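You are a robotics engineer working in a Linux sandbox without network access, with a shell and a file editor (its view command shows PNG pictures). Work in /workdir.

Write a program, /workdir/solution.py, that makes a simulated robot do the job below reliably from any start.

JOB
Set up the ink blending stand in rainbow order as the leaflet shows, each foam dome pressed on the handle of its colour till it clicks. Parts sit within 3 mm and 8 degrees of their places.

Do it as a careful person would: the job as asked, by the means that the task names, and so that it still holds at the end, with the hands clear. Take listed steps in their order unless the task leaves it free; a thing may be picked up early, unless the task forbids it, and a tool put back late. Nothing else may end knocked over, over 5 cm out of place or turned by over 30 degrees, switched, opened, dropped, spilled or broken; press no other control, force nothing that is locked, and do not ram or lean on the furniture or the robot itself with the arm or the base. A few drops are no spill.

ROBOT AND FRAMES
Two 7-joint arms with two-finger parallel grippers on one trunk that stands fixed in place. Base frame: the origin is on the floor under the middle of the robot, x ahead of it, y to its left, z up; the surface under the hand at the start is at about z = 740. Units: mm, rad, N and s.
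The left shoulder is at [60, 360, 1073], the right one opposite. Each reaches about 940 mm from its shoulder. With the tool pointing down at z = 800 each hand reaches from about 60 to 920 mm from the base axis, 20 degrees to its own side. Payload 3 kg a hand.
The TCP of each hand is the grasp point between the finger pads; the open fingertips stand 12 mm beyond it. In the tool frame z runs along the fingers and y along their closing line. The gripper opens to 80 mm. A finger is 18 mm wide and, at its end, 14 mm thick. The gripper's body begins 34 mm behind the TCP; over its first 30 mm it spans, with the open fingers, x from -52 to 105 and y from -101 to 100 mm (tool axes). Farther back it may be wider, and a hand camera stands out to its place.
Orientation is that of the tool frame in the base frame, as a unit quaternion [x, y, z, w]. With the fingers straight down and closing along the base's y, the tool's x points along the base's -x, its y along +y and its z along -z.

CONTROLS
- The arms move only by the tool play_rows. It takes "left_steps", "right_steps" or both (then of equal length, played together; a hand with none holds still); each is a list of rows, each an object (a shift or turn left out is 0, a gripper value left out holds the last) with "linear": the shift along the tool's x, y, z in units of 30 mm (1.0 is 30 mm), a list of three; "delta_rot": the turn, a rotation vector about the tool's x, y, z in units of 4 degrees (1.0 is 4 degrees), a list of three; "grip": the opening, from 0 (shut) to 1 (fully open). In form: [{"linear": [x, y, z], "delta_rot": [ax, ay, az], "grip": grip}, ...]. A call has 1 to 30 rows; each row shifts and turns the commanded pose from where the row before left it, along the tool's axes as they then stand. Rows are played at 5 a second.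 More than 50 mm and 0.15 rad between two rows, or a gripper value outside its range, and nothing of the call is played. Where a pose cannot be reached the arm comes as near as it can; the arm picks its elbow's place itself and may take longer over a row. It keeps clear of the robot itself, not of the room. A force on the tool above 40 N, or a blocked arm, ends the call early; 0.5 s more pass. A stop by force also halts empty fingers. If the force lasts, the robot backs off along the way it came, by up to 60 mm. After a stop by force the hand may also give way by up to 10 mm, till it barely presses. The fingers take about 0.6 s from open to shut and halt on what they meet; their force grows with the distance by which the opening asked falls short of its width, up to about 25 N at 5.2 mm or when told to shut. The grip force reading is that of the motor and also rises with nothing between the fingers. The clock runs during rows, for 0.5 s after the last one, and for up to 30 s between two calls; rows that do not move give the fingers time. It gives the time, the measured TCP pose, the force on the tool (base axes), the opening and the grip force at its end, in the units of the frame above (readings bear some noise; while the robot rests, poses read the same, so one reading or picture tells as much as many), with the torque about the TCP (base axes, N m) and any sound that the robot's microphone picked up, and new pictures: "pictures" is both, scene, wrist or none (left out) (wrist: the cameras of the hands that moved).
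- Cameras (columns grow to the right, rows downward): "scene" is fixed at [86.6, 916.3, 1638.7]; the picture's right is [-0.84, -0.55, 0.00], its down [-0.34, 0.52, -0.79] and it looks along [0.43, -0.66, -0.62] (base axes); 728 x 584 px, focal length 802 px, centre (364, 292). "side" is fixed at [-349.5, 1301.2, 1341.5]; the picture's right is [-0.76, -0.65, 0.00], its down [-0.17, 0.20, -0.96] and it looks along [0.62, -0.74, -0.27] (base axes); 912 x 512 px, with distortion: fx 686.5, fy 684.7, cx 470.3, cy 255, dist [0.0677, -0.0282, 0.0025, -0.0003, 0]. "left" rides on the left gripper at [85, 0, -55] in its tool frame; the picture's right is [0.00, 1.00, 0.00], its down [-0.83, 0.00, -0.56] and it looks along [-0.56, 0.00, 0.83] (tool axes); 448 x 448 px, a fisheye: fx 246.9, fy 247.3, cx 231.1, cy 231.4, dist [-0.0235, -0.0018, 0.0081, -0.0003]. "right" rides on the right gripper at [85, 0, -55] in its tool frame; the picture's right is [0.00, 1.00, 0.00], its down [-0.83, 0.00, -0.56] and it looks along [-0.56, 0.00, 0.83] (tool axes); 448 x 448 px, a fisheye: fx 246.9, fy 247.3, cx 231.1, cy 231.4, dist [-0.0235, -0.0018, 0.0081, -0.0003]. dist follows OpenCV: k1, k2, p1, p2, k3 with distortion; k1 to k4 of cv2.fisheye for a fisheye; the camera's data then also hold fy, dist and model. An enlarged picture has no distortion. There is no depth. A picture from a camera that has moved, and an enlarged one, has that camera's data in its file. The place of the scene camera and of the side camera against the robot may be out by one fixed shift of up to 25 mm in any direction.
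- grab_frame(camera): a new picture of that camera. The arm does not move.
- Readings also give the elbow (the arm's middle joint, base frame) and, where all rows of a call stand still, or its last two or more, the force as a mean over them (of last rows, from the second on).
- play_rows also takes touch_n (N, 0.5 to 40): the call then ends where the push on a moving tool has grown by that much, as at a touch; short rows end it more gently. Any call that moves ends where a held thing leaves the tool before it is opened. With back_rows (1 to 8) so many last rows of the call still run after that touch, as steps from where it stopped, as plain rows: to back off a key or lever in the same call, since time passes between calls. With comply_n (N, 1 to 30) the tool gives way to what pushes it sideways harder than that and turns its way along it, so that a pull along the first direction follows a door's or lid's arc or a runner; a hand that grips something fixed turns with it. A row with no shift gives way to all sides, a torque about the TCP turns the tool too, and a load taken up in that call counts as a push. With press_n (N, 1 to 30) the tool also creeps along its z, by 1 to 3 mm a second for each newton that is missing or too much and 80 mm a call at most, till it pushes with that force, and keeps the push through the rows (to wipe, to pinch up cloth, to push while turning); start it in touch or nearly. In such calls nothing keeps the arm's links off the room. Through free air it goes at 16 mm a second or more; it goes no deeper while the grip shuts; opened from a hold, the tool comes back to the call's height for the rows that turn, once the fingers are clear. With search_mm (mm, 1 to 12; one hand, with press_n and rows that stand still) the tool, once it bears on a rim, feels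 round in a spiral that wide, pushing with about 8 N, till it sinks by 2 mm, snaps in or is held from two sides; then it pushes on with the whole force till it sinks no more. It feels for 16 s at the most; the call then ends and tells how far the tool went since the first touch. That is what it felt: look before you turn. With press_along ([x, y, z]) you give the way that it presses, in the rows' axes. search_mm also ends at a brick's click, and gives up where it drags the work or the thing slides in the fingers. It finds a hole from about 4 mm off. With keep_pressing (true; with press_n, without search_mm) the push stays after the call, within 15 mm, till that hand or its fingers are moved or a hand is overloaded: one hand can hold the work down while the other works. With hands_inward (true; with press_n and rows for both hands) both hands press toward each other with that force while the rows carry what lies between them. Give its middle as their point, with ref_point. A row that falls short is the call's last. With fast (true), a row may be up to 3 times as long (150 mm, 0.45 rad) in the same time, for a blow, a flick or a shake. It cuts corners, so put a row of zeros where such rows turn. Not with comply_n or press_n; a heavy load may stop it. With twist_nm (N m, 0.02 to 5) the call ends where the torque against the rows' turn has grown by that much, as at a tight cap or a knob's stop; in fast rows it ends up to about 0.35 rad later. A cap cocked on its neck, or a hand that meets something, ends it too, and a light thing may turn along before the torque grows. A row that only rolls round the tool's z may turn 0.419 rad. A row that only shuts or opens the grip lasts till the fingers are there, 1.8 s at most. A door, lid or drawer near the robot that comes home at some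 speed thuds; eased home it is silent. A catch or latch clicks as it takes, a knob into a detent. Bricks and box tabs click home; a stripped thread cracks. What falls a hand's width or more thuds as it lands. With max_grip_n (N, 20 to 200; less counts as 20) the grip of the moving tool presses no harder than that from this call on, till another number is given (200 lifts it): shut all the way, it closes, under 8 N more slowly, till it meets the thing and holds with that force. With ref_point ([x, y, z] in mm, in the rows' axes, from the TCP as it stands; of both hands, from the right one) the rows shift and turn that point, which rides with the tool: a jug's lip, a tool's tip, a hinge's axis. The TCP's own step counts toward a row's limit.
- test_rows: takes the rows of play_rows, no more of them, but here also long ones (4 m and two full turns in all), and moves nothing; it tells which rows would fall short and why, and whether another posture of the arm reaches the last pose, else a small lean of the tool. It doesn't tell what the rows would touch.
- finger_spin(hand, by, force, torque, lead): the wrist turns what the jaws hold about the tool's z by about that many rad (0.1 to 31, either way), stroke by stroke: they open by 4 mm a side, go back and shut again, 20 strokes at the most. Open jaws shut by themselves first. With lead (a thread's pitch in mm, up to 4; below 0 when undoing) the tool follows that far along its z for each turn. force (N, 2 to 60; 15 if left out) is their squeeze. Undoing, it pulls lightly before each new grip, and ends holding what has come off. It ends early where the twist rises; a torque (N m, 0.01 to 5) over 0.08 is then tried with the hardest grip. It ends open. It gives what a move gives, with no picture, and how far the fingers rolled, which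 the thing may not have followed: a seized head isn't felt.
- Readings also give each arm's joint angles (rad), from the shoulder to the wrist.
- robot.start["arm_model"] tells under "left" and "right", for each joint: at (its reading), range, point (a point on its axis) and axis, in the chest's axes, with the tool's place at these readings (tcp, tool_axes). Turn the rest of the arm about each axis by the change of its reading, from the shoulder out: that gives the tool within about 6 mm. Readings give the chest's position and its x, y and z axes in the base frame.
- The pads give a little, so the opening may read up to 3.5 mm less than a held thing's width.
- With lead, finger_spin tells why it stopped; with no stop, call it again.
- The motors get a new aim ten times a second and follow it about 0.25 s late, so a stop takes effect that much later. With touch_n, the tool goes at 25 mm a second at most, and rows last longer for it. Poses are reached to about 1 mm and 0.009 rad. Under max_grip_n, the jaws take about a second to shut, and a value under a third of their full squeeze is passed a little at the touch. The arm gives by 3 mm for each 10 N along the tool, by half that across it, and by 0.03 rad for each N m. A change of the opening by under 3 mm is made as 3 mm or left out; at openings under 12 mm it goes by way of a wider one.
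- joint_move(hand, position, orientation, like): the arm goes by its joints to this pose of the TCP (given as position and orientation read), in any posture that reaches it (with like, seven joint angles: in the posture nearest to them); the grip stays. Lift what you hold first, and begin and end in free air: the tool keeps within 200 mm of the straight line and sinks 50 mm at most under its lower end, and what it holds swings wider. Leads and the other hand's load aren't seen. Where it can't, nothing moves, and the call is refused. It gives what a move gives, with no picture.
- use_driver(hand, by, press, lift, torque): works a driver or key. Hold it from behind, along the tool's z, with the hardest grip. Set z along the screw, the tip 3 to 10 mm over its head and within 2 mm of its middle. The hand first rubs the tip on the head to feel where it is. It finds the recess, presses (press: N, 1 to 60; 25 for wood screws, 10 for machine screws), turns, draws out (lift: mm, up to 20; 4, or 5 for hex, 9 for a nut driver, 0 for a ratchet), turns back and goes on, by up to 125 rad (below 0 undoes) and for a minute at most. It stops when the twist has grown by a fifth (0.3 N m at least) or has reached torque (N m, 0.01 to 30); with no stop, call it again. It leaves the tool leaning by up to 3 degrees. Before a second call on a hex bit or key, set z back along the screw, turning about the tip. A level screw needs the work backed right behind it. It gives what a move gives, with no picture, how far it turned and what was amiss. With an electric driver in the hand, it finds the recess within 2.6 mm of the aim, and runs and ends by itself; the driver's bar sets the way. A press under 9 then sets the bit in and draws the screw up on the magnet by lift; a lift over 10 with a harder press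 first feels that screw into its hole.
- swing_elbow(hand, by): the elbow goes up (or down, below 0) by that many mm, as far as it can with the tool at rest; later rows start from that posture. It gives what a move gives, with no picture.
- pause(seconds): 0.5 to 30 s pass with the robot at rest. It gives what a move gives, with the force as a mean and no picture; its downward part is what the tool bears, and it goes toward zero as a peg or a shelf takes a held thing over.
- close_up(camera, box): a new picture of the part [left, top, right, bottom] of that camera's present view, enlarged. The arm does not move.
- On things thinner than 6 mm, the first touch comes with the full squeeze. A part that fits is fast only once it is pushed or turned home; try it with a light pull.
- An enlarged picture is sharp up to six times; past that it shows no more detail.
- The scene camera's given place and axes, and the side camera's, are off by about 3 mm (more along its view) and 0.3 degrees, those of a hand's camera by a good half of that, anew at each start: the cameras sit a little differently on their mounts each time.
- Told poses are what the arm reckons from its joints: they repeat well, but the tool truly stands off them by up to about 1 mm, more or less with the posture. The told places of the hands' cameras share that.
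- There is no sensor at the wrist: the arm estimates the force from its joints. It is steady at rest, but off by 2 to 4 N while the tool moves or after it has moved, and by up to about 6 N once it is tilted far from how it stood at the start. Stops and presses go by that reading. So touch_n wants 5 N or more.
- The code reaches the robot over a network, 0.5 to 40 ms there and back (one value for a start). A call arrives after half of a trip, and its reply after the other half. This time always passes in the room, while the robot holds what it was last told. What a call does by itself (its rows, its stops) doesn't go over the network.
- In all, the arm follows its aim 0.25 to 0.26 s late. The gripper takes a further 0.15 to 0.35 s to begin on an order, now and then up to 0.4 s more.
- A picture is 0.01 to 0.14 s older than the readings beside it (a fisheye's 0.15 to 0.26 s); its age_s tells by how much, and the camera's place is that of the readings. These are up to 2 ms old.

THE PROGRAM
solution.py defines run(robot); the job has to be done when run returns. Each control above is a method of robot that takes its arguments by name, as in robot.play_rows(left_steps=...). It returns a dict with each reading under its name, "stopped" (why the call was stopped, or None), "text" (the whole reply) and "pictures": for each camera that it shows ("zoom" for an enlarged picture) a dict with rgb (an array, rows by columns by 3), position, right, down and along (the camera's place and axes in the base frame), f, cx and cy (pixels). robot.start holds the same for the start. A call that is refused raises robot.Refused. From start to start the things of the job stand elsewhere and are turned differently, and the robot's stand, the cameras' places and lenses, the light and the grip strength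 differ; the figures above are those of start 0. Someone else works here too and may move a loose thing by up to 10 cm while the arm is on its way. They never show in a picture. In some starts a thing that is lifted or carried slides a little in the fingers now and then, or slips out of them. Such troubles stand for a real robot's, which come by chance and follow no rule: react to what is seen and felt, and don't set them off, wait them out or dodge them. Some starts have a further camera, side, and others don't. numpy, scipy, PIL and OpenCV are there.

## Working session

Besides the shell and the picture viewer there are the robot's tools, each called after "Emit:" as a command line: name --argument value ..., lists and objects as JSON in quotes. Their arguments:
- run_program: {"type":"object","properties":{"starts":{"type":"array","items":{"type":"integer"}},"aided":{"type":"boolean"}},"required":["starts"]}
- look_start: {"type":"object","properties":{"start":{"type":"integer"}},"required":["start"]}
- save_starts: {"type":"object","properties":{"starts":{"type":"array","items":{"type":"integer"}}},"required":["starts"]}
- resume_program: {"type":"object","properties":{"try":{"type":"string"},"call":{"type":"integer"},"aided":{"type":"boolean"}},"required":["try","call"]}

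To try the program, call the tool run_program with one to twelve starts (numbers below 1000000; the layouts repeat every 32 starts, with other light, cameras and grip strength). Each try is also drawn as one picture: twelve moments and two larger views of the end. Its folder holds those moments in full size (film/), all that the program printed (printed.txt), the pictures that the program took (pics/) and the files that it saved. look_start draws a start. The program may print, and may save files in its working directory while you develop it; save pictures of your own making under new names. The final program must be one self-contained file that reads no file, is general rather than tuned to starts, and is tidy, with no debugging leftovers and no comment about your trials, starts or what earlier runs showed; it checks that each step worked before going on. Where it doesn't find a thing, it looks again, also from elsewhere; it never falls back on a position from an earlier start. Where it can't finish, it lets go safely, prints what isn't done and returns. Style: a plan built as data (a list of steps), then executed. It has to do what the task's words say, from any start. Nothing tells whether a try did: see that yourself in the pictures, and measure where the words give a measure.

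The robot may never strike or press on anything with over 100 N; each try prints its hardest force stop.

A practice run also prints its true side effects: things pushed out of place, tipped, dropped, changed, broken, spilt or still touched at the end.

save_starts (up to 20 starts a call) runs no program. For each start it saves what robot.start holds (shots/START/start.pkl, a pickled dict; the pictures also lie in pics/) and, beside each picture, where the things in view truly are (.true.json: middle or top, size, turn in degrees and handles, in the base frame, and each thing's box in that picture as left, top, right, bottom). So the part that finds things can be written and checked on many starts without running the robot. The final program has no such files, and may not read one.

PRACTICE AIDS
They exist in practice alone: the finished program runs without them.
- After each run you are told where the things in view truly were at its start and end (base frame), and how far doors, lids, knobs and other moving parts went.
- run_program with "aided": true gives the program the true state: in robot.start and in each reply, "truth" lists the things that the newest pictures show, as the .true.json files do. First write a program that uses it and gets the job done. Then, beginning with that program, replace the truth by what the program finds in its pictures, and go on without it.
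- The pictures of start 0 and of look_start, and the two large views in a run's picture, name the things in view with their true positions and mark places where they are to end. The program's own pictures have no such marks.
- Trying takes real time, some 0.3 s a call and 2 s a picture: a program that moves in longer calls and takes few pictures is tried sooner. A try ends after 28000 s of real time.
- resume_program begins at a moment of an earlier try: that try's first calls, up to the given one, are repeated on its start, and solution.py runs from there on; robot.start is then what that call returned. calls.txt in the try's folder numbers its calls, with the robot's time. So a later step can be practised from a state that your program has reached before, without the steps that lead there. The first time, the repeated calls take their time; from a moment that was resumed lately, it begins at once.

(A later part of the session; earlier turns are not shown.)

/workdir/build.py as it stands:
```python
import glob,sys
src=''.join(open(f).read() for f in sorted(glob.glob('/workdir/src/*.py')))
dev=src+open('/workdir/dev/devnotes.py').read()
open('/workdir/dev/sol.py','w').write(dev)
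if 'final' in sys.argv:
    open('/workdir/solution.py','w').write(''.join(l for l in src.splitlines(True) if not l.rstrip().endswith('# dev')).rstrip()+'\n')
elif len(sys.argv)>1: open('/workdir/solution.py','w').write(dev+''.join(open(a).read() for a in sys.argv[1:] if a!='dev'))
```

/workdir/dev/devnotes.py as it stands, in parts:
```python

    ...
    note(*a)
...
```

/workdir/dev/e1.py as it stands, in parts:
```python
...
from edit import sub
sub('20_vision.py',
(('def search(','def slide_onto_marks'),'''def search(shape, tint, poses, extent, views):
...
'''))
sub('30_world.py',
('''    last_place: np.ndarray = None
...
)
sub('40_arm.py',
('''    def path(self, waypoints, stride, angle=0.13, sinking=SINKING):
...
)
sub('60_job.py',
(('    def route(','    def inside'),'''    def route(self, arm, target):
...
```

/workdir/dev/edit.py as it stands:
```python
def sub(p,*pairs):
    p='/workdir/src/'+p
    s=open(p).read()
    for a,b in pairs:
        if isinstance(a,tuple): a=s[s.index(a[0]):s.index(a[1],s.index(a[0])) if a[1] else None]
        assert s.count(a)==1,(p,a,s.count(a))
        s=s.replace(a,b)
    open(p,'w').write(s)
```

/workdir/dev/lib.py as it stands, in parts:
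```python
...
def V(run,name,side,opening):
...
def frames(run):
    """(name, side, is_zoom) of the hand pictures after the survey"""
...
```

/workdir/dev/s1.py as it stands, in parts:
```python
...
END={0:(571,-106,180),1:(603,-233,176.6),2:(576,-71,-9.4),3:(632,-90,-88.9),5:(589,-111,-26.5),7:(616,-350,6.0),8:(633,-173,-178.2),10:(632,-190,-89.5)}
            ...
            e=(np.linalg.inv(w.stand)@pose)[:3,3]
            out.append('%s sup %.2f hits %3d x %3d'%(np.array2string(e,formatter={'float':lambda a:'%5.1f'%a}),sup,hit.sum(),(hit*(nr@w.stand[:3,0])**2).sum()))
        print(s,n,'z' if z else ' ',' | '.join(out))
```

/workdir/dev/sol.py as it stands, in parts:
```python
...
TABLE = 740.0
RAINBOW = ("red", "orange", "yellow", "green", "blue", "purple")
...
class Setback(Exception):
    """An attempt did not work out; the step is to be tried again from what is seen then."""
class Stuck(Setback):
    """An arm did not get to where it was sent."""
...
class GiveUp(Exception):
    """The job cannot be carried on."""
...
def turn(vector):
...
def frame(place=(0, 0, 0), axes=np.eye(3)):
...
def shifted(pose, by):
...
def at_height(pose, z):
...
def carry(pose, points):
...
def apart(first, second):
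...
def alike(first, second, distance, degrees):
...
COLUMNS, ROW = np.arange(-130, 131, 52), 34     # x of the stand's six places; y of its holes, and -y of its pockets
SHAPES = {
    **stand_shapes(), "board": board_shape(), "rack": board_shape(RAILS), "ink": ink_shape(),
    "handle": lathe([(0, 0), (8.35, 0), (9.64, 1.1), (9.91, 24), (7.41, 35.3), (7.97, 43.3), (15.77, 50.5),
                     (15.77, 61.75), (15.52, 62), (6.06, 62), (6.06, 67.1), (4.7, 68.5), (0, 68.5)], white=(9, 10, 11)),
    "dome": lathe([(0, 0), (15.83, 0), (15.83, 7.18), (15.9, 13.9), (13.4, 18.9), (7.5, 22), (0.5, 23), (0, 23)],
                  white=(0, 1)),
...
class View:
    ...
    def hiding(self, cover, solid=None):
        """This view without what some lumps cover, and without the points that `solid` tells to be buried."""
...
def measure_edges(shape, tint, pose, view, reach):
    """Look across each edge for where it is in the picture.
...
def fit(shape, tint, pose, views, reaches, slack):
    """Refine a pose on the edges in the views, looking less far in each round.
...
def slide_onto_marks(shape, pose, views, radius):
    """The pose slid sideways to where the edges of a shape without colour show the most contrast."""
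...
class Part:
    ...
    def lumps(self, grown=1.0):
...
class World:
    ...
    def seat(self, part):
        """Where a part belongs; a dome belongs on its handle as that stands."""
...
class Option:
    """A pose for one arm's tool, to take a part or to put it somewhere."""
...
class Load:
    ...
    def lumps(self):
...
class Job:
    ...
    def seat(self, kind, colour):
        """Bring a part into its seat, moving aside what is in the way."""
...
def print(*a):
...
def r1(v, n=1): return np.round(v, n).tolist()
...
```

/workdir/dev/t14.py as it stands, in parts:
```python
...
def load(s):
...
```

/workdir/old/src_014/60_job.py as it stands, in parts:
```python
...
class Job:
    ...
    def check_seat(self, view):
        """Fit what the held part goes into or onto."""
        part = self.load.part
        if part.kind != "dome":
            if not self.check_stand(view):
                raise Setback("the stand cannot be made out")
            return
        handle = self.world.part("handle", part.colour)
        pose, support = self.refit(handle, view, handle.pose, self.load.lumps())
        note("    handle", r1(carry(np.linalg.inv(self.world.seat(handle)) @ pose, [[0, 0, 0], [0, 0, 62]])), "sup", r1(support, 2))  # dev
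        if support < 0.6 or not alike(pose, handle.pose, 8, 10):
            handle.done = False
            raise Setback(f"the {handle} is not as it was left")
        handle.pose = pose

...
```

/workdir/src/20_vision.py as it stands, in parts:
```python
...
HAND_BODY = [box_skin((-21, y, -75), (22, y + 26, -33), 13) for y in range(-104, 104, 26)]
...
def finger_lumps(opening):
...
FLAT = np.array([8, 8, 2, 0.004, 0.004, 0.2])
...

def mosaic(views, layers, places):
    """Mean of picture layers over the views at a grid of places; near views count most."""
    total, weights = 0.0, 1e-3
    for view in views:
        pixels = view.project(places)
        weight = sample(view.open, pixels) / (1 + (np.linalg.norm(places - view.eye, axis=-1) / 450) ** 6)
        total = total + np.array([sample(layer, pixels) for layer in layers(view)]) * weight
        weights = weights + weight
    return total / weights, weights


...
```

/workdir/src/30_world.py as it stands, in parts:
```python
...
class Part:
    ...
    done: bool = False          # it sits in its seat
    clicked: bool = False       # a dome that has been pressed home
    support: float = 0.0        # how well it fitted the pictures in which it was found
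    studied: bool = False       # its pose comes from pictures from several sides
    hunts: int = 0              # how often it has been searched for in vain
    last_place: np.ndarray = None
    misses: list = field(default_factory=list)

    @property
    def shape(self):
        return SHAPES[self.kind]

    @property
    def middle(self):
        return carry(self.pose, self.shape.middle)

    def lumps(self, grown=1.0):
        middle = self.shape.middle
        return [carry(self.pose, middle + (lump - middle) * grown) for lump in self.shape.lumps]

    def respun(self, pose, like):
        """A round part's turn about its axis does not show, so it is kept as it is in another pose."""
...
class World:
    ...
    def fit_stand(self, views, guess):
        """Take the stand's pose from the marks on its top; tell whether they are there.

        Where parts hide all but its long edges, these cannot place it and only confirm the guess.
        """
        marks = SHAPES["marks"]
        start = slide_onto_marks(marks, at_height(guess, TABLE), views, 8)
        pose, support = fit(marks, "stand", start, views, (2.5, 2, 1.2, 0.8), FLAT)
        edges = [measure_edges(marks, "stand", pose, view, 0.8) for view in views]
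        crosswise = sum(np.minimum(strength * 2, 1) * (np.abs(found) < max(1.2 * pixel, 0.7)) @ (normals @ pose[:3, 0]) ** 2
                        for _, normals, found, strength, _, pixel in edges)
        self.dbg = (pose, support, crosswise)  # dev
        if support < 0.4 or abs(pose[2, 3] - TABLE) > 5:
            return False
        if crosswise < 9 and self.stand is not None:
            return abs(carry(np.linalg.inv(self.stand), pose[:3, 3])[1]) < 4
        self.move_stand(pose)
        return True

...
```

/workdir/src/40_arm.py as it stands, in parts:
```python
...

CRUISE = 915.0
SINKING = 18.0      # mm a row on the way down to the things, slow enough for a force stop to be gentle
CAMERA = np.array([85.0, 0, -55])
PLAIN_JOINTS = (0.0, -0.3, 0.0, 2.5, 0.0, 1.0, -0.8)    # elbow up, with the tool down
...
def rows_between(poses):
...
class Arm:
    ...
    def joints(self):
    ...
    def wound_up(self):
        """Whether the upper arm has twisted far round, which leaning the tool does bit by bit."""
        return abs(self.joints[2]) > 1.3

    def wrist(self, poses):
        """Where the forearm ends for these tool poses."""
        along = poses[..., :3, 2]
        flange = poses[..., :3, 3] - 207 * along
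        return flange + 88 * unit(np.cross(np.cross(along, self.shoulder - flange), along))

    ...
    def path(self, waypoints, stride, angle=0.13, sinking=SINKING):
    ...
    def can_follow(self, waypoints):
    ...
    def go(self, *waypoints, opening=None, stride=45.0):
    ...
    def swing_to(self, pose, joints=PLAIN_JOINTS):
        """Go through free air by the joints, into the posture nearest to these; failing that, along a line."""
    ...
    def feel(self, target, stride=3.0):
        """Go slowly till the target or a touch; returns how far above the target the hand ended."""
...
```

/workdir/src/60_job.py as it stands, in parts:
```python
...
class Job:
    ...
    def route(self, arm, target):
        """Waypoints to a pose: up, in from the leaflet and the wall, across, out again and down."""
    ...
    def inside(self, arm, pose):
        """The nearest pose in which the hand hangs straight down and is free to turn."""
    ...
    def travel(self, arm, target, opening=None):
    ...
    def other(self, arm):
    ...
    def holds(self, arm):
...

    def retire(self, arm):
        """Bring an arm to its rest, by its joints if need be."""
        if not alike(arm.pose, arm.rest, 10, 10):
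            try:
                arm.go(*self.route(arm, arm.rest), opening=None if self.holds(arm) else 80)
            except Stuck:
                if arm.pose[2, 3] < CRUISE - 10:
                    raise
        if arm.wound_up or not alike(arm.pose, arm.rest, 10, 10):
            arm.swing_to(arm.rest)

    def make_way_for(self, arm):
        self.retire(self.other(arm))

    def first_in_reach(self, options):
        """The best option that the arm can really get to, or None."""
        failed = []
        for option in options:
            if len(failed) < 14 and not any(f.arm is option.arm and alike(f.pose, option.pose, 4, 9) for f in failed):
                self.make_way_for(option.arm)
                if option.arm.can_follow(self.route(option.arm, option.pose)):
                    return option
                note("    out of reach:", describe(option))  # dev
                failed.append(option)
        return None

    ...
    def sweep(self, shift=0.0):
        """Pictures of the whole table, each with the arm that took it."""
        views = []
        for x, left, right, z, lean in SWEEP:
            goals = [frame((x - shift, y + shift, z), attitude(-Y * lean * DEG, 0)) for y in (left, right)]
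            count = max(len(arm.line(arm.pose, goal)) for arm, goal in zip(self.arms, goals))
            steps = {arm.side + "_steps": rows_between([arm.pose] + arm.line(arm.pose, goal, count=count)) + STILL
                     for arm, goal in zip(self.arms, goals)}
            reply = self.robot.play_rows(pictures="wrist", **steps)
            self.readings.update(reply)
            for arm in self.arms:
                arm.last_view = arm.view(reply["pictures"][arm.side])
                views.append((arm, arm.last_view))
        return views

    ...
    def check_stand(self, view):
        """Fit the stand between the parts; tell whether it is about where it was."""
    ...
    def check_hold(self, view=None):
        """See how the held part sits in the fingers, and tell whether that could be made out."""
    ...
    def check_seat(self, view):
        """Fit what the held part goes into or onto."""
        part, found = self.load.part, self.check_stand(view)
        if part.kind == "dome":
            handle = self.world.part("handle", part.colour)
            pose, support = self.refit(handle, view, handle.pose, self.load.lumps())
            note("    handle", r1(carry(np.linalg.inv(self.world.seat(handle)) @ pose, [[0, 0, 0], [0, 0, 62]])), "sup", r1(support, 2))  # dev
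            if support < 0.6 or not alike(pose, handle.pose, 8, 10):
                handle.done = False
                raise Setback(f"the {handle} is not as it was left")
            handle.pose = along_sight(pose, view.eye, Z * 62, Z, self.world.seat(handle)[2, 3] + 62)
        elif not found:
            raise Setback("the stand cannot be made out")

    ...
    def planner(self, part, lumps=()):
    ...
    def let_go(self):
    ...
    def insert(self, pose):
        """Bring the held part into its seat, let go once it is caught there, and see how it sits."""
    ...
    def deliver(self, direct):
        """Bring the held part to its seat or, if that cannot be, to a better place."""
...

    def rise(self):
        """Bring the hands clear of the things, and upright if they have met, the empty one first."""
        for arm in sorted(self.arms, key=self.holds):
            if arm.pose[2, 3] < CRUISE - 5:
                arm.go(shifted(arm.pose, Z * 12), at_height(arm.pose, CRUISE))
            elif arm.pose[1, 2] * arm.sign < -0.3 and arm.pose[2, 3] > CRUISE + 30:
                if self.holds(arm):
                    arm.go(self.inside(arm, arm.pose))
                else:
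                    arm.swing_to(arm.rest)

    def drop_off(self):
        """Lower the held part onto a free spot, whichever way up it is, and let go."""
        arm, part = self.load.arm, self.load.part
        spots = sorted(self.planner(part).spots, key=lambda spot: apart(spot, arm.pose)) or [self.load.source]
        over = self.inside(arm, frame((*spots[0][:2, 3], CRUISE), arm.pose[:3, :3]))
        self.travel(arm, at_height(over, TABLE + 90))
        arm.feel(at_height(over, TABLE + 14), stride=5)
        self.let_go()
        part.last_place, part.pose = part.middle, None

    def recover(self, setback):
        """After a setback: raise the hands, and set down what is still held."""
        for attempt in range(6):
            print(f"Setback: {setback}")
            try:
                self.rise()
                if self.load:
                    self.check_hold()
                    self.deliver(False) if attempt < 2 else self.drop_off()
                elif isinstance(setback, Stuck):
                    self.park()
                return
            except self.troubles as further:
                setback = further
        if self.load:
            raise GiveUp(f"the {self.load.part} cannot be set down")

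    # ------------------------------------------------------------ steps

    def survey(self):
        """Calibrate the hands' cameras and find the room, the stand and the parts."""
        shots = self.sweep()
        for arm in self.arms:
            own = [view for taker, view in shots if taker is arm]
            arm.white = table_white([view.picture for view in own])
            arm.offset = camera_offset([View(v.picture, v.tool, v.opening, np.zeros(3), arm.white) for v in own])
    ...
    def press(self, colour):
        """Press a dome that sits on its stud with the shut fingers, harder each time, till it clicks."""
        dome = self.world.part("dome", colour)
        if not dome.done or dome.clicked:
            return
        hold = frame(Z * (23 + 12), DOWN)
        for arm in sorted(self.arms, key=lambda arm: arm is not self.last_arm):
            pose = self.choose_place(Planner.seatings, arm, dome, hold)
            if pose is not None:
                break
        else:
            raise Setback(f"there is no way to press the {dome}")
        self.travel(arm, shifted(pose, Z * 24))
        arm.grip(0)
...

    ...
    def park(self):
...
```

```bash
cd /workdir && grep -h "down nudge" runs/020_start41/log.txt | head -7 | cut -c1-140; sed -n 28,39p runs/020_start41/log.txt | cut -c1-140; sed -n 184,199p runs/020_start47/log.txt | cut -c1-140;  sed -n 274,300p runs/020_start47/log.txt | cut -c1-140 | grep -v "hold\|place"; sed -n 312,334p runs/020_start45/log.txt | cut -c1-140
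```

```text
    down nudge 0 [-0.5, 0.3, 0.0] F [1.4, 0.5, 2.7] click False w 35.0 lift 0.0
    down nudge 0 [0.2, -0.1, -0.1] F [0.4, 0.9, 0.1] click False w 35.0 lift 5.1
    down nudge 0 [-0.0, 0.5, 0.2] F [0.3, 0.5, 3.2] click False w 35.0 lift 5.1
    down nudge 0 [0.3, 0.6, -0.2] F [1.3, 0.9, 0.2] click False w 35.0 lift 4.4
    down nudge 0 [-0.6, 0.6, 0.1] F [2.1, -0.5, 0.1] click False w 34.8 lift 4.2
    down nudge 0 [0.2, -0.4, 0.0] F [-0.2, 1.4, -1.5] click False w 35.0 lift 4.5
    down nudge 0 [0.1, -0.3, 0.6] F [-0.2, -0.2, 1.5] click False w 30.8 lift 0.0
    grasp right c1.9 [767.0, -400.0, 775.0] tilt 2 roll -4 bend 39 o48 direct
    seen yellow ink [768.2, -400.6, 749.3] tilt 0.1 sup 1.0 moved 1.5
    grasp right c1.2 [768.0, -401.0, 776.0] tilt 0 roll -4 bend 43 o48 direct
    seen yellow ink [768.1, -400.5, 748.8] tilt 0.2 sup 1.0 moved 0.6
    shut 35.0 43.9 at [-0.3, 0.4, -0.5]
    hold [-0.4, -0.5, 26.2] [-0.1, -0.5, 26.0] axis [-0.3, 0.0] was [0.1, -0.5, 26.5] sup 1.0 w 35.0
    place seatings right c2.2 [580.0, -162.0, 782.0] tilt 0 roll 26 bend 24 o0
    place seatings right c1.4 [581.0, -162.0, 782.0] tilt 0 roll 26 bend 24 o0
    hold [-0.2, -0.5, 26.3] [-0.1, -0.5, 26.2] axis [-0.3, 0.0] was [-0.1, -0.5, 26.0] sup 1.0 w 35.0
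    place seatings right c1.3 [580.0, -162.0, 782.0] tilt 0 roll 26 bend 24 o0
    down nudge 0 [-0.0, 0.5, 0.2] F [0.3, 0.5, 3.2] click False w 35.0 lift 5.1
    result yellow ink False [-0.4, 3.0, 0.1] tilt 0.0 sup 1.0
    seen red dome [544.9, -412.0, 746.2] tilt 21.1 sup 1.0 moved 0.9
    grasp right c2.1 [539.0, -411.0, 761.0] tilt 11 roll -44 bend -2 o43 direct
    seen red dome [544.8, -412.0, 746.2] tilt 21.1 sup 1.0 moved 0.2
    shut 24.4 11.5 at [0.5, 0.6, 0.8]
    hold [-2.0, 0.0, 15.9] [-2.1, 0.0, 16.0] axis [9.9, -0.1] was [-2.2, -0.6, 16.4] sup 1.0 w 24.4
    place seatings right c1.1 [681.0, -244.0, 826.0] tilt 9 roll -40 bend 52 o0
    place seatings right c0.3 [681.0, -244.0, 826.0] tilt 9 roll -40 bend 52 o0
    hold [-1.5, -0.1, 15.8] [-2.0, -0.1, 16.1] axis [9.9, -0.1] was [-2.1, 0.0, 16.0] sup 1.0 w 24.4
    stand [3.7, -3.8, -0.2] sup 0.69 x 17.4 True
    handle [[4.6, 0.7, -0.1], [4.3, -0.2, 61.9]] sup 0.97
    place seatings right c1.0 [681.0, -244.0, 826.0] tilt 9 roll -55 bend 52 o0
    hold [-1.9, -0.1, 15.7] [-1.9, -0.1, 15.7] axis [9.9, -0.1] was [-2.0, -0.1, 16.1] sup 1.0 w 24.4
    stand [-4.6, 3.2, 0.3] sup 0.83 x 19.6 True
    handle [[-0.7, 0.8, -0.6], [-1.0, -0.0, 61.4]] sup 0.98
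    place seatings right c0.2 [681.0, -245.0, 826.0] tilt 9 roll -54 bend 52 o0
    down nudge 0 [0.6, -0.1, 1.3] F [-1.1, 0.1, 5.8] click False w 30.3 lift 0.0
purple dome  t 737.5 q3 [-0.2, -0.1] real 1279
    grasp right c1.1 [496.0, -492.0, 756.0] tilt 4 roll -25 bend 5 o43 direct
    seen purple dome [494.9, -492.4, 741.0] tilt 0.3 sup 1.0 moved 1.9
    grasp right c0.3 [495.0, -492.0, 756.0] tilt 0 roll -25 bend 11 o43 direct
    seen purple dome [494.7, -492.2, 740.8] tilt 0.0 sup 1.0 moved 0.4
    shut 24.1 13.0 at [-0.0, 0.3, -0.4]
    stand [-1.6, -3.1, -0.2] sup 0.76 x 10.1 True
    stand [2.2, 3.0, 0.2] sup 0.31 x 3.5 False
    handle [[0.7, -4.6, -0.4], [0.9, -4.9, 61.6]] sup 0.82
    stand [2.2, 3.3, 0.3] sup 0.36 x 4.2 False
    handle [[0.5, -4.4, -0.4], [1.0, -4.9, 61.6]] sup 0.82
    ! t 773.2 stopped in row 7 (right hand): the force on the tool changed by as much as was asked {} [-0.6, -0.2, 0.7]
    down nudge 0 [0.3, -0.1, 5.9] F [-0.6, -0.2, 0.7] click False w 30.3 lift 0.0
    stand [2.1, 3.1, 0.3] sup 0.34 x 4.2 False
    handle [[1.1, -4.5, -0.8], [1.3, -5.0, 61.2]] sup 0.85
    down nudge 1.1 [-0.1, 0.2, 2.2] F [-0.8, -0.7, 5.0] click False w 30.3 lift 0.0
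    result purple dome True [-0.4, 0.3, 1.8] tilt 0.0 sup 0.89
    result purple dome True [0.5, -0.1, 1.7] tilt 0.0 sup 1.0
    place seatings right c0.0 [643.0, -329.0, 845.0] tilt 0 roll -2 bend 34 o0
    ! t 900.3  {'heard': 'snap'} [-4.0, -0.3, 13.9]
    pressed 15 [645.3, -329.0, 844.8] [-4.0, -0.3, 13.9] True
    result red ink True [1.3, -2.6, 0.2] tilt 0.5 sup 1.0
    result red dome True [0.9, -2.7, 0.8] tilt 0.0 sup 1.0
    result orange ink False [5.3, -3.0, 5.8] tilt 1.5 sup 0.85
    result orange dome True [0.1, -3.3, 0.7] tilt 0.0 sup 1.0
    result yellow ink True [1.1, 0.2, 0.8] tilt 0.7 sup 1.0
    result yellow dome True [0.5, -0.4, 0.3] tilt 0.0 sup 1.0
    result green ink True [-0.1, 0.4, 0.1] tilt 0.8 sup 0.96
    result green dome True [-0.0, -0.3, 0.9] tilt 0.0 sup 1.0
    result blue ink True [-0.3, 1.2, -0.4] tilt 0.4 sup 0.95
    result blue dome True [-0.7, -0.5, -0.4] tilt 0.0 sup 1.0
    result purple ink True [-0.9, 0.9, -0.5] tilt 0.4 sup 1.0
    result purple dome True [-0.1, -0.0, -0.3] tilt 0.0 sup 1.0
orange ink  t 910.5 q3 [-0.2, 0.1] real 1575
    grasp left c15.4 [564.0, -127.0, 784.0] tilt 20 roll 0 bend 18 o57
    seen orange ink [569.0, -122.6, 750.6] tilt 0.4 sup 0.95 moved 7.6
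    stand [-0.1, 1.5, -2.7] sup 0.88 x 22.4 True
All parts are in their places.
```

```bash
cd /workdir/dev && cat > s3.py <<'EOF'
import s1
from s1 import *
END.update({44:(577,-211,-6.0),47:(613,-128,135),45:(605,-200,-88.4),46:(581,-98,-89.3),41:(620,-187,-87.6),36:(596,-231,-24.6)})
for s in map(int,sys.argv[1:]):
    run='020_start%d'%s
    w=S.World(); x,y,a=END[s]
    w.stand=S.frame((x,y,740),S.turn(S.Z*a*S.DEG))
    for p in w.parts: p.pose=w.seat(p); p.done=True
    cover=[l for p in w.parts if p.kind!='dome' for l in p.lumps(1.1)]
    fr=list(frames(run))
    for n,side,z in fr[int(len(fr)*0.6):]:
        v=V(run,n,side,36)
        c=S.carry(np.linalg.inv(w.stand),v.tool[:3,3])
        if abs(c[0])>190 or abs(c[1])>110: continue
        h=v.hiding(cover+[l for p in w.parts if p.kind=='dome' and S.COLUMNS[S.RAINBOW.index(p.colour)]<c[0]-26 for l in p.lumps(1.1)])
        start=S.slide_onto_marks(S.SHAPES['marks'],w.stand,[h],8)
        out=[];es=[]
        for st in (w.stand,start):
            pose,sup=S.fit(S.SHAPES['marks'],'stand',st,[h],(2.5,2,1.2,0.8),S.FLAT)
            _,nr,found,stg,_,px=S.measure_edges(S.SHAPES['marks'],'stand',pose,h,0.8)
            hit=np.minimum(stg*2,1)*(abs(found)<max(1.2*px,.7))
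            e=(np.linalg.inv(w.stand)@pose)[:3,3]; cx=(hit*(nr@w.stand[:3,0])**2).sum()
            es.append(np.linalg.norm(e[:2])*(cx>8))
            out.append('%s sup %.2f hits %3d x %3d'%(np.array2string(e,formatter={'float':lambda a:'%5.1f'%a}),sup,hit.sum(),cx))
        if max(es)>3: print(s,n,'z' if z else ' ',' | '.join(out))
EOF
python3 s3.py 44 47 45 46 41 36
```

```text
44 630 z [ -2.6   1.5  -0.6] sup 0.88 hits  43 x  13 | [ -2.7   1.5  -0.6] sup 0.88 hits  43 x  13
47 417   [  0.9   0.3  -0.7] sup 0.86 hits  59 x  15 | [  6.1   0.4  -0.8] sup 0.90 hits  64 x  17
47 420 z [ -0.4   0.4  -0.9] sup 0.84 hits  45 x   9 | [  6.5   0.4  -0.8] sup 0.81 hits  49 x  12
47 427 z [ -1.4   0.4  -0.9] sup 0.88 hits  48 x  10 | [  6.1   0.4  -1.0] sup 0.88 hits  56 x  13
47 667   [  1.5   3.1  -0.4] sup 0.96 hits  84 x  21 | [  1.5   3.1  -0.4] sup 0.96 hits  84 x  21
47 668 z [  1.8   2.8   0.0] sup 0.88 hits  43 x  23 | [  1.8   2.9   0.1] sup 0.88 hits  43 x  23
47 672   [  1.4   2.8  -0.6] sup 0.83 hits  61 x   9 | [  1.5   2.8  -0.6] sup 0.83 hits  61 x   9
41 706   [  0.3  -3.5   1.5] sup 0.89 hits 102 x  19 | [  0.4  -3.7   1.7] sup 0.90 hits 102 x  19
36 557   [  0.5   2.7   0.9] sup 0.95 hits  89 x  21 | [  0.5   3.1   1.0] sup 0.96 hits  90 x  21
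```

```bash
cd /workdir && cat > /tmp/e2.py <<'EOF'
import sys; sys.path.insert(0,'/workdir/dev')
from edit import sub
sub('20_vision.py',
('''def mosaic(views, layers, places):''',
'''def fit_marks(shape, pose, views):
    """Pose and support of a flat shape without colour, and how many of the edges found fix it along its x and y."""
    pose, support = fit(shape, "stand", pose, views, (2.5, 2, 1.2, 0.8), FLAT)
    counts = np.zeros(2)
    for view in views:
        _, normals, found, strength, _, pixel = measure_edges(shape, "stand", pose, view, 0.8)
        hits = np.minimum(strength * 2, 1) * (np.abs(found) < max(1.2 * pixel, 0.7))
        crosswise = (normals @ pose[:3, 0]) ** 2
        counts += hits @ crosswise, hits @ (1 - crosswise)
    return pose, support, counts


def mosaic(views, layers, places):'''))
sub('30_world.py',
(('        marks = SHAPES["marks"]\n','        if support < 0.4 or'),
'''        marks, guess = SHAPES["marks"], at_height(guess, TABLE)
        near, slid = (fit_marks(marks, start, views) for start in (guess, slide_onto_marks(marks, guess, views, 8)))
        pose, support, (crosswise, _) = slid if slid[2].sum() > 1.2 * near[2].sum() else near
        self.dbg = (pose, support, crosswise)  # dev
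'''))
sub('40_arm.py',
(('        """Whether the upper arm has twisted far round','\n    def wrist'),
'''        """Whether the upper arm has twisted far round; while it leans back, a little twist grows on the way out."""
        _, lean, twist = self.joints[:3]
        return abs(twist) > (0.45 if lean < 0 else 1.3)
'''))
sub('60_job.py',
(('    def retire(self, arm):','    def first_in_reach'),
'''    def retire(self, arm):
        """Bring an arm to its rest, by its joints if need be."""
        if not alike(arm.pose, arm.rest, 10, 10):
            try:
                arm.go(*self.route(arm, arm.rest), opening=None if self.holds(arm) else 80)
            except Stuck:
                if arm.lowest < TABLE + TALLEST:
                    raise
                arm.swing_to(arm.rest)

    def unwind(self, arm):
        if arm.wound_up:
            self.retire(arm)
            arm.swing_to(arm.rest)

    def make_way_for(self, arm):
        self.retire(self.other(arm))
        if not self.holds(arm):
            self.unwind(arm)

'''),
('''"""The best option that the arm can really get to, or None."""''','''"""The best option that the arm can really get to and away from, or None."""'''),
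('''can_follow(self.route(option.arm, option.pose)):''','''can_follow(self.route(option.arm, option.pose) + [at_height(option.pose, CRUISE)]):'''),
('''        part, found = self.load.part, self.check_stand(view)
''','''        part = self.load.part
'''),
('alike(pose, handle.pose, 8, 10)','alike(pose, handle.pose, 12, 10)'),
('''        elif not found:
''','''        elif not self.check_stand(view):
'''),
('''        for arm in self.arms:
            if arm.wound_up:
                self.retire(arm)
''',''),
(('    def rise(self):','    # ------------------------------------------------------------ steps'),
'''    def rise(self):
        """Bring the hands clear of the things, and upright if they have met, the empty one first."""
        for arm in sorted(self.arms, key=self.holds):
            if arm.pose[2, 3] < CRUISE - 5:
                try:
                    arm.go(shifted(arm.pose, Z * 12), at_height(arm.pose, CRUISE))
                except Stuck:
                    self.retire(arm)
            elif arm.pose[1, 2] * arm.sign < -0.3 and arm.pose[2, 3] > CRUISE + 30:
                if self.holds(arm):
                    arm.go(self.inside(arm, arm.pose))
                else:
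                    arm.swing_to(arm.rest)

    def lower_and_let_go(self):
        arm, part = self.load.arm, self.load.part
        arm.feel(at_height(arm.pose, TABLE + 14), stride=5)
        part.last_place = arm.pose[:3, 3]
        try:
            self.let_go()
        finally:
            part.pose = None

    def drop_off(self):
        """Lay the held part down on a free spot or where it came from, whichever way up it is."""
        arm = self.load.arm
        spots = sorted(self.planner(self.load.part).spots, key=lambda spot: apart(spot, arm.pose)) + [self.load.source]
        poses = [self.inside(arm, frame((*spot[:2, 3], TABLE + 90), arm.pose[:3, :3])) for spot in spots]
        option = self.first_in_reach([Option(0, arm, pose) for pose in poses])
        if option is None:
            raise Setback(f"no free spot for the {self.load.part} is in reach")
        self.travel(arm, option.pose)
        self.lower_and_let_go()

    def recover(self, setback):
        """After a setback: raise the hands, and set down what is still held, in ever plainer ways."""
        for attempt in range(7):
            print(f"Setback: {setback}")
            try:
                if self.load and attempt > 3:
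                    self.lower_and_let_go()
                self.rise()
                if self.load:
                    self.unwind(self.load.arm)
                    self.check_hold()
                    self.deliver(False) if attempt < 2 else self.drop_off()
                elif isinstance(setback, Stuck):
                    self.park()
                return
            except self.troubles as further:
                setback = further
        raise GiveUp(setback)

'''),
('''        for arm in sorted(self.arms, key=lambda arm: arm is not self.last_arm):
            self.retire(arm)
''','''        for arm in sorted(self.arms, key=lambda arm: arm is not self.last_arm):
            self.retire(arm)
            self.unwind(arm)
'''))
sub('40_arm.py',
('''    def wrist(self, poses):''','''    @property
    def lowest(self):
        """The height of the hand's lowest point."""
        return carry(self.pose, np.concatenate(HAND_BODY + finger_lumps(self.width)))[:, 2].min()

    def wrist(self, poses):'''),
('''CRUISE = 915.0
''','''CRUISE = 915.0
TALLEST = 95.0      # how far a finished handle stands above the table
'''))
EOF
python3 /tmp/e2.py && cat > dev/x_stuck.py <<'EOF'

def run(robot):
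    job = Job(robot)
    job.world.leaflet, job.world.right_wall = frame((880, 0, 740)), -760
    arm = job.arms[0]
    print(r1(arm.pose[:3, 3]), r1(arm.joints), arm.lowest, "exit ok:", arm.can_follow([at_height(arm.pose, CRUISE)]))
    print(robot.test_rows(left_steps=rows_between(arm.path([at_height(arm.pose, CRUISE)], 400, 0.6, 400))))
    job.recover(Stuck("test"))
    print([(r1(a.pose[:3, 3]), r1(a.joints)) for a in job.arms])
EOF
python3 build.py dev/x_stuck.py && awk '$2>352 && $2<366' runs/020_start38/calls.txt | tr '\n' ';'
```

```text
250 354.3 s play_rows;251 356.0 s play_rows;252 356.0 s close_up;253 357.4 s play_rows;254 359.0 s play_rows;255 360.5 s play_rows;256 362.3 s play_rows;257 363.9 s play_rows;258 365.1 s play_rows;259 365.8 s play_rows;
```

```bash
cd /workdir && tail -12 solution.py && grep -c "def unwind" solution.py
```

```text
T0 = _time.time()
def describe(o):
    return '%s c%.1f %s tilt %d roll %d bend %d o%d%s' % (o.arm.side, o.cost, r1(o.pose[:3, 3], 0), np.degrees(np.arccos(min(1, -o.pose[2, 2]))), o.arm.roll(o.pose) / DEG, o.arm.bend(o.pose) / DEG, o.opening, ' direct' if o.direct else '')

def run(robot):
    job = Job(robot)
    job.world.leaflet, job.world.right_wall = frame((880, 0, 740)), -760
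    arm = job.arms[0]
    print(r1(arm.pose[:3, 3]), r1(arm.joints), arm.lowest, "exit ok:", arm.can_follow([at_height(arm.pose, CRUISE)]))
    print(robot.test_rows(left_steps=rows_between(arm.path([at_height(arm.pose, CRUISE)], 400, 0.6, 400))))
    job.recover(Stuck("test"))
    print([(r1(a.pose[:3, 3]), r1(a.joints)) for a in job.arms])
1
```

Emit:
resume_program --try "020_start38" --call 256

```text
start 38: the program ran to its end; ended at 370 s after 7 calls; force stops 0; side effects: none; picture: runs/021_start38/film.png
truly, at the start (base frame, mm): blending stand middle [623.0, -102.0, 754.0], turned 12.0 degrees; blending ink middle [839.0, -499.0, 757.0], turned 85.0 degrees; blending handle middle [741.0, 173.0, 783.0], turned -85.0 degrees; blending ink middle [723.0, -472.0, 761.0], turned -90.0 degrees; blending handle middle [694.0, 387.0, 754.0], turned -28.0 degrees; blending ink middle [699.0, -586.0, 752.0], turned -18.0 degrees; blending handle middle [729.0, 308.0, 783.0], turned -85.0 degrees; blending ink middle [697.0, -312.0, 761.0], turned -132.0 degrees; blending handle middle [858.0, 347.0, 754.0], turned 131.0 degrees; blending ink middle [549.0, -511.0, 752.0], turned 113.0 degrees; blending handle middle [735.0, 241.0, 783.0], turned -85.0 degrees; blending ink middle [722.0, -378.0, 761.0], turned -47.0 degrees; blending handle middle [827.0, 261.0, 783.0], turned -148.0 degrees; foam dome middle [592.0, -432.0, 756.0], turned -97.0 degrees; foam dome middle [798.0, 44.0, 751.0], turned -139.0 degrees; foam dome middle [630.0, -338.0, 760.0], turned 58.0 degrees
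truly, at the end (base frame, mm): blending stand middle [623.0, -102.0, 754.0], turned 12.0 degrees; blending ink middle [504.0, -163.0, 762.0], turned -167.0 degrees; blending handle middle [488.0, -96.0, 782.0], turned -121.0 degrees; blending ink middle [553.0, -151.0, 762.0], turned -168.0 degrees; blending handle middle [377.0, -179.0, 774.0], turned -139.0 degrees; blending ink middle [606.0, -140.0, 762.0], turned 12.0 degrees; blending handle middle [729.0, 308.0, 783.0], turned -85.0 degrees; blending ink middle [656.0, -129.0, 762.0], turned -78.0 degrees; blending handle middle [858.0, 347.0, 754.0], turned 131.0 degrees; blending ink middle [706.0, -119.0, 762.0], turned -167.0 degrees; blending handle middle [735.0, 241.0, 783.0], turned -85.0 degrees; blending ink middle [757.0, -107.0, 762.0], turned 102.0 degrees; blending handle middle [827.0, 261.0, 783.0], turned -148.0 degrees; foam dome middle [592.0, -432.0, 756.0], turned -97.0 degrees; foam dome middle [798.0, 44.0, 751.0], turned -139.0 degrees; foam dome middle [630.0, -338.0, 760.0], turned 58.0 degrees
[374.9, -181.0, 844.1] [1.1, 0.7, 0.1, 1.7, -1.0, 1.2, -0.8] 829.1667604460248 exit ok: False
{'stopped': None, 'text': 'left hand would fall short: row 1 (row 1: the arm would meet the other arm; short by 22.0 mm and 0.0 rad; no clear posture reaches the last pose from here; it does with the tool turned by [-0.157, -0.105, -0.192] rad about the base axes)', 'left hand would fall short': 'row 1 (row 1: the arm would meet the other arm; short by 22.0 mm and 0.0 rad; no clear posture reaches the last pose from here; it does with the tool turned by [-0.157, -0.105, -0.192] rad about the base axes)', 'pictures': {}}
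[([400.4, 479.9, 1029.7], [-0.4, -0.5, 0.1, 2.7, 0.0, 1.0, -0.4]), ([399.7, -480.2, 1029.7], [-0.4, -0.5, 0.1, 2.7, 0.0, 1.0, -0.4])]
```

```bash
cd /workdir && python3 build.py dev && python3 -c "import solution" && cp -r src old/src_022 && cat > dev/odd.sh <<'EOF'
#!/bin/bash
for d in runs/$1_start*; do echo "== $d $(tail -1 $d/log.txt | cut -c1-100)"; grep -n "Setback\|leant\|ASIDE\|    stand\|taken\|out of reach\|False \[\|refused\|swung .*400.0\|nudge [^0]\|pressed [23]\|studied.*False" $d/log.txt | sed 's/did not get there: stopped in row [0-9]* ([a-z]* hand)//; s/; the commanded.*//; s/  */ /g' | cut -c1-${2:-100} | head -${3:-16}; done
EOF
chmod +x dev/odd.sh
```

```text
(no output)
```

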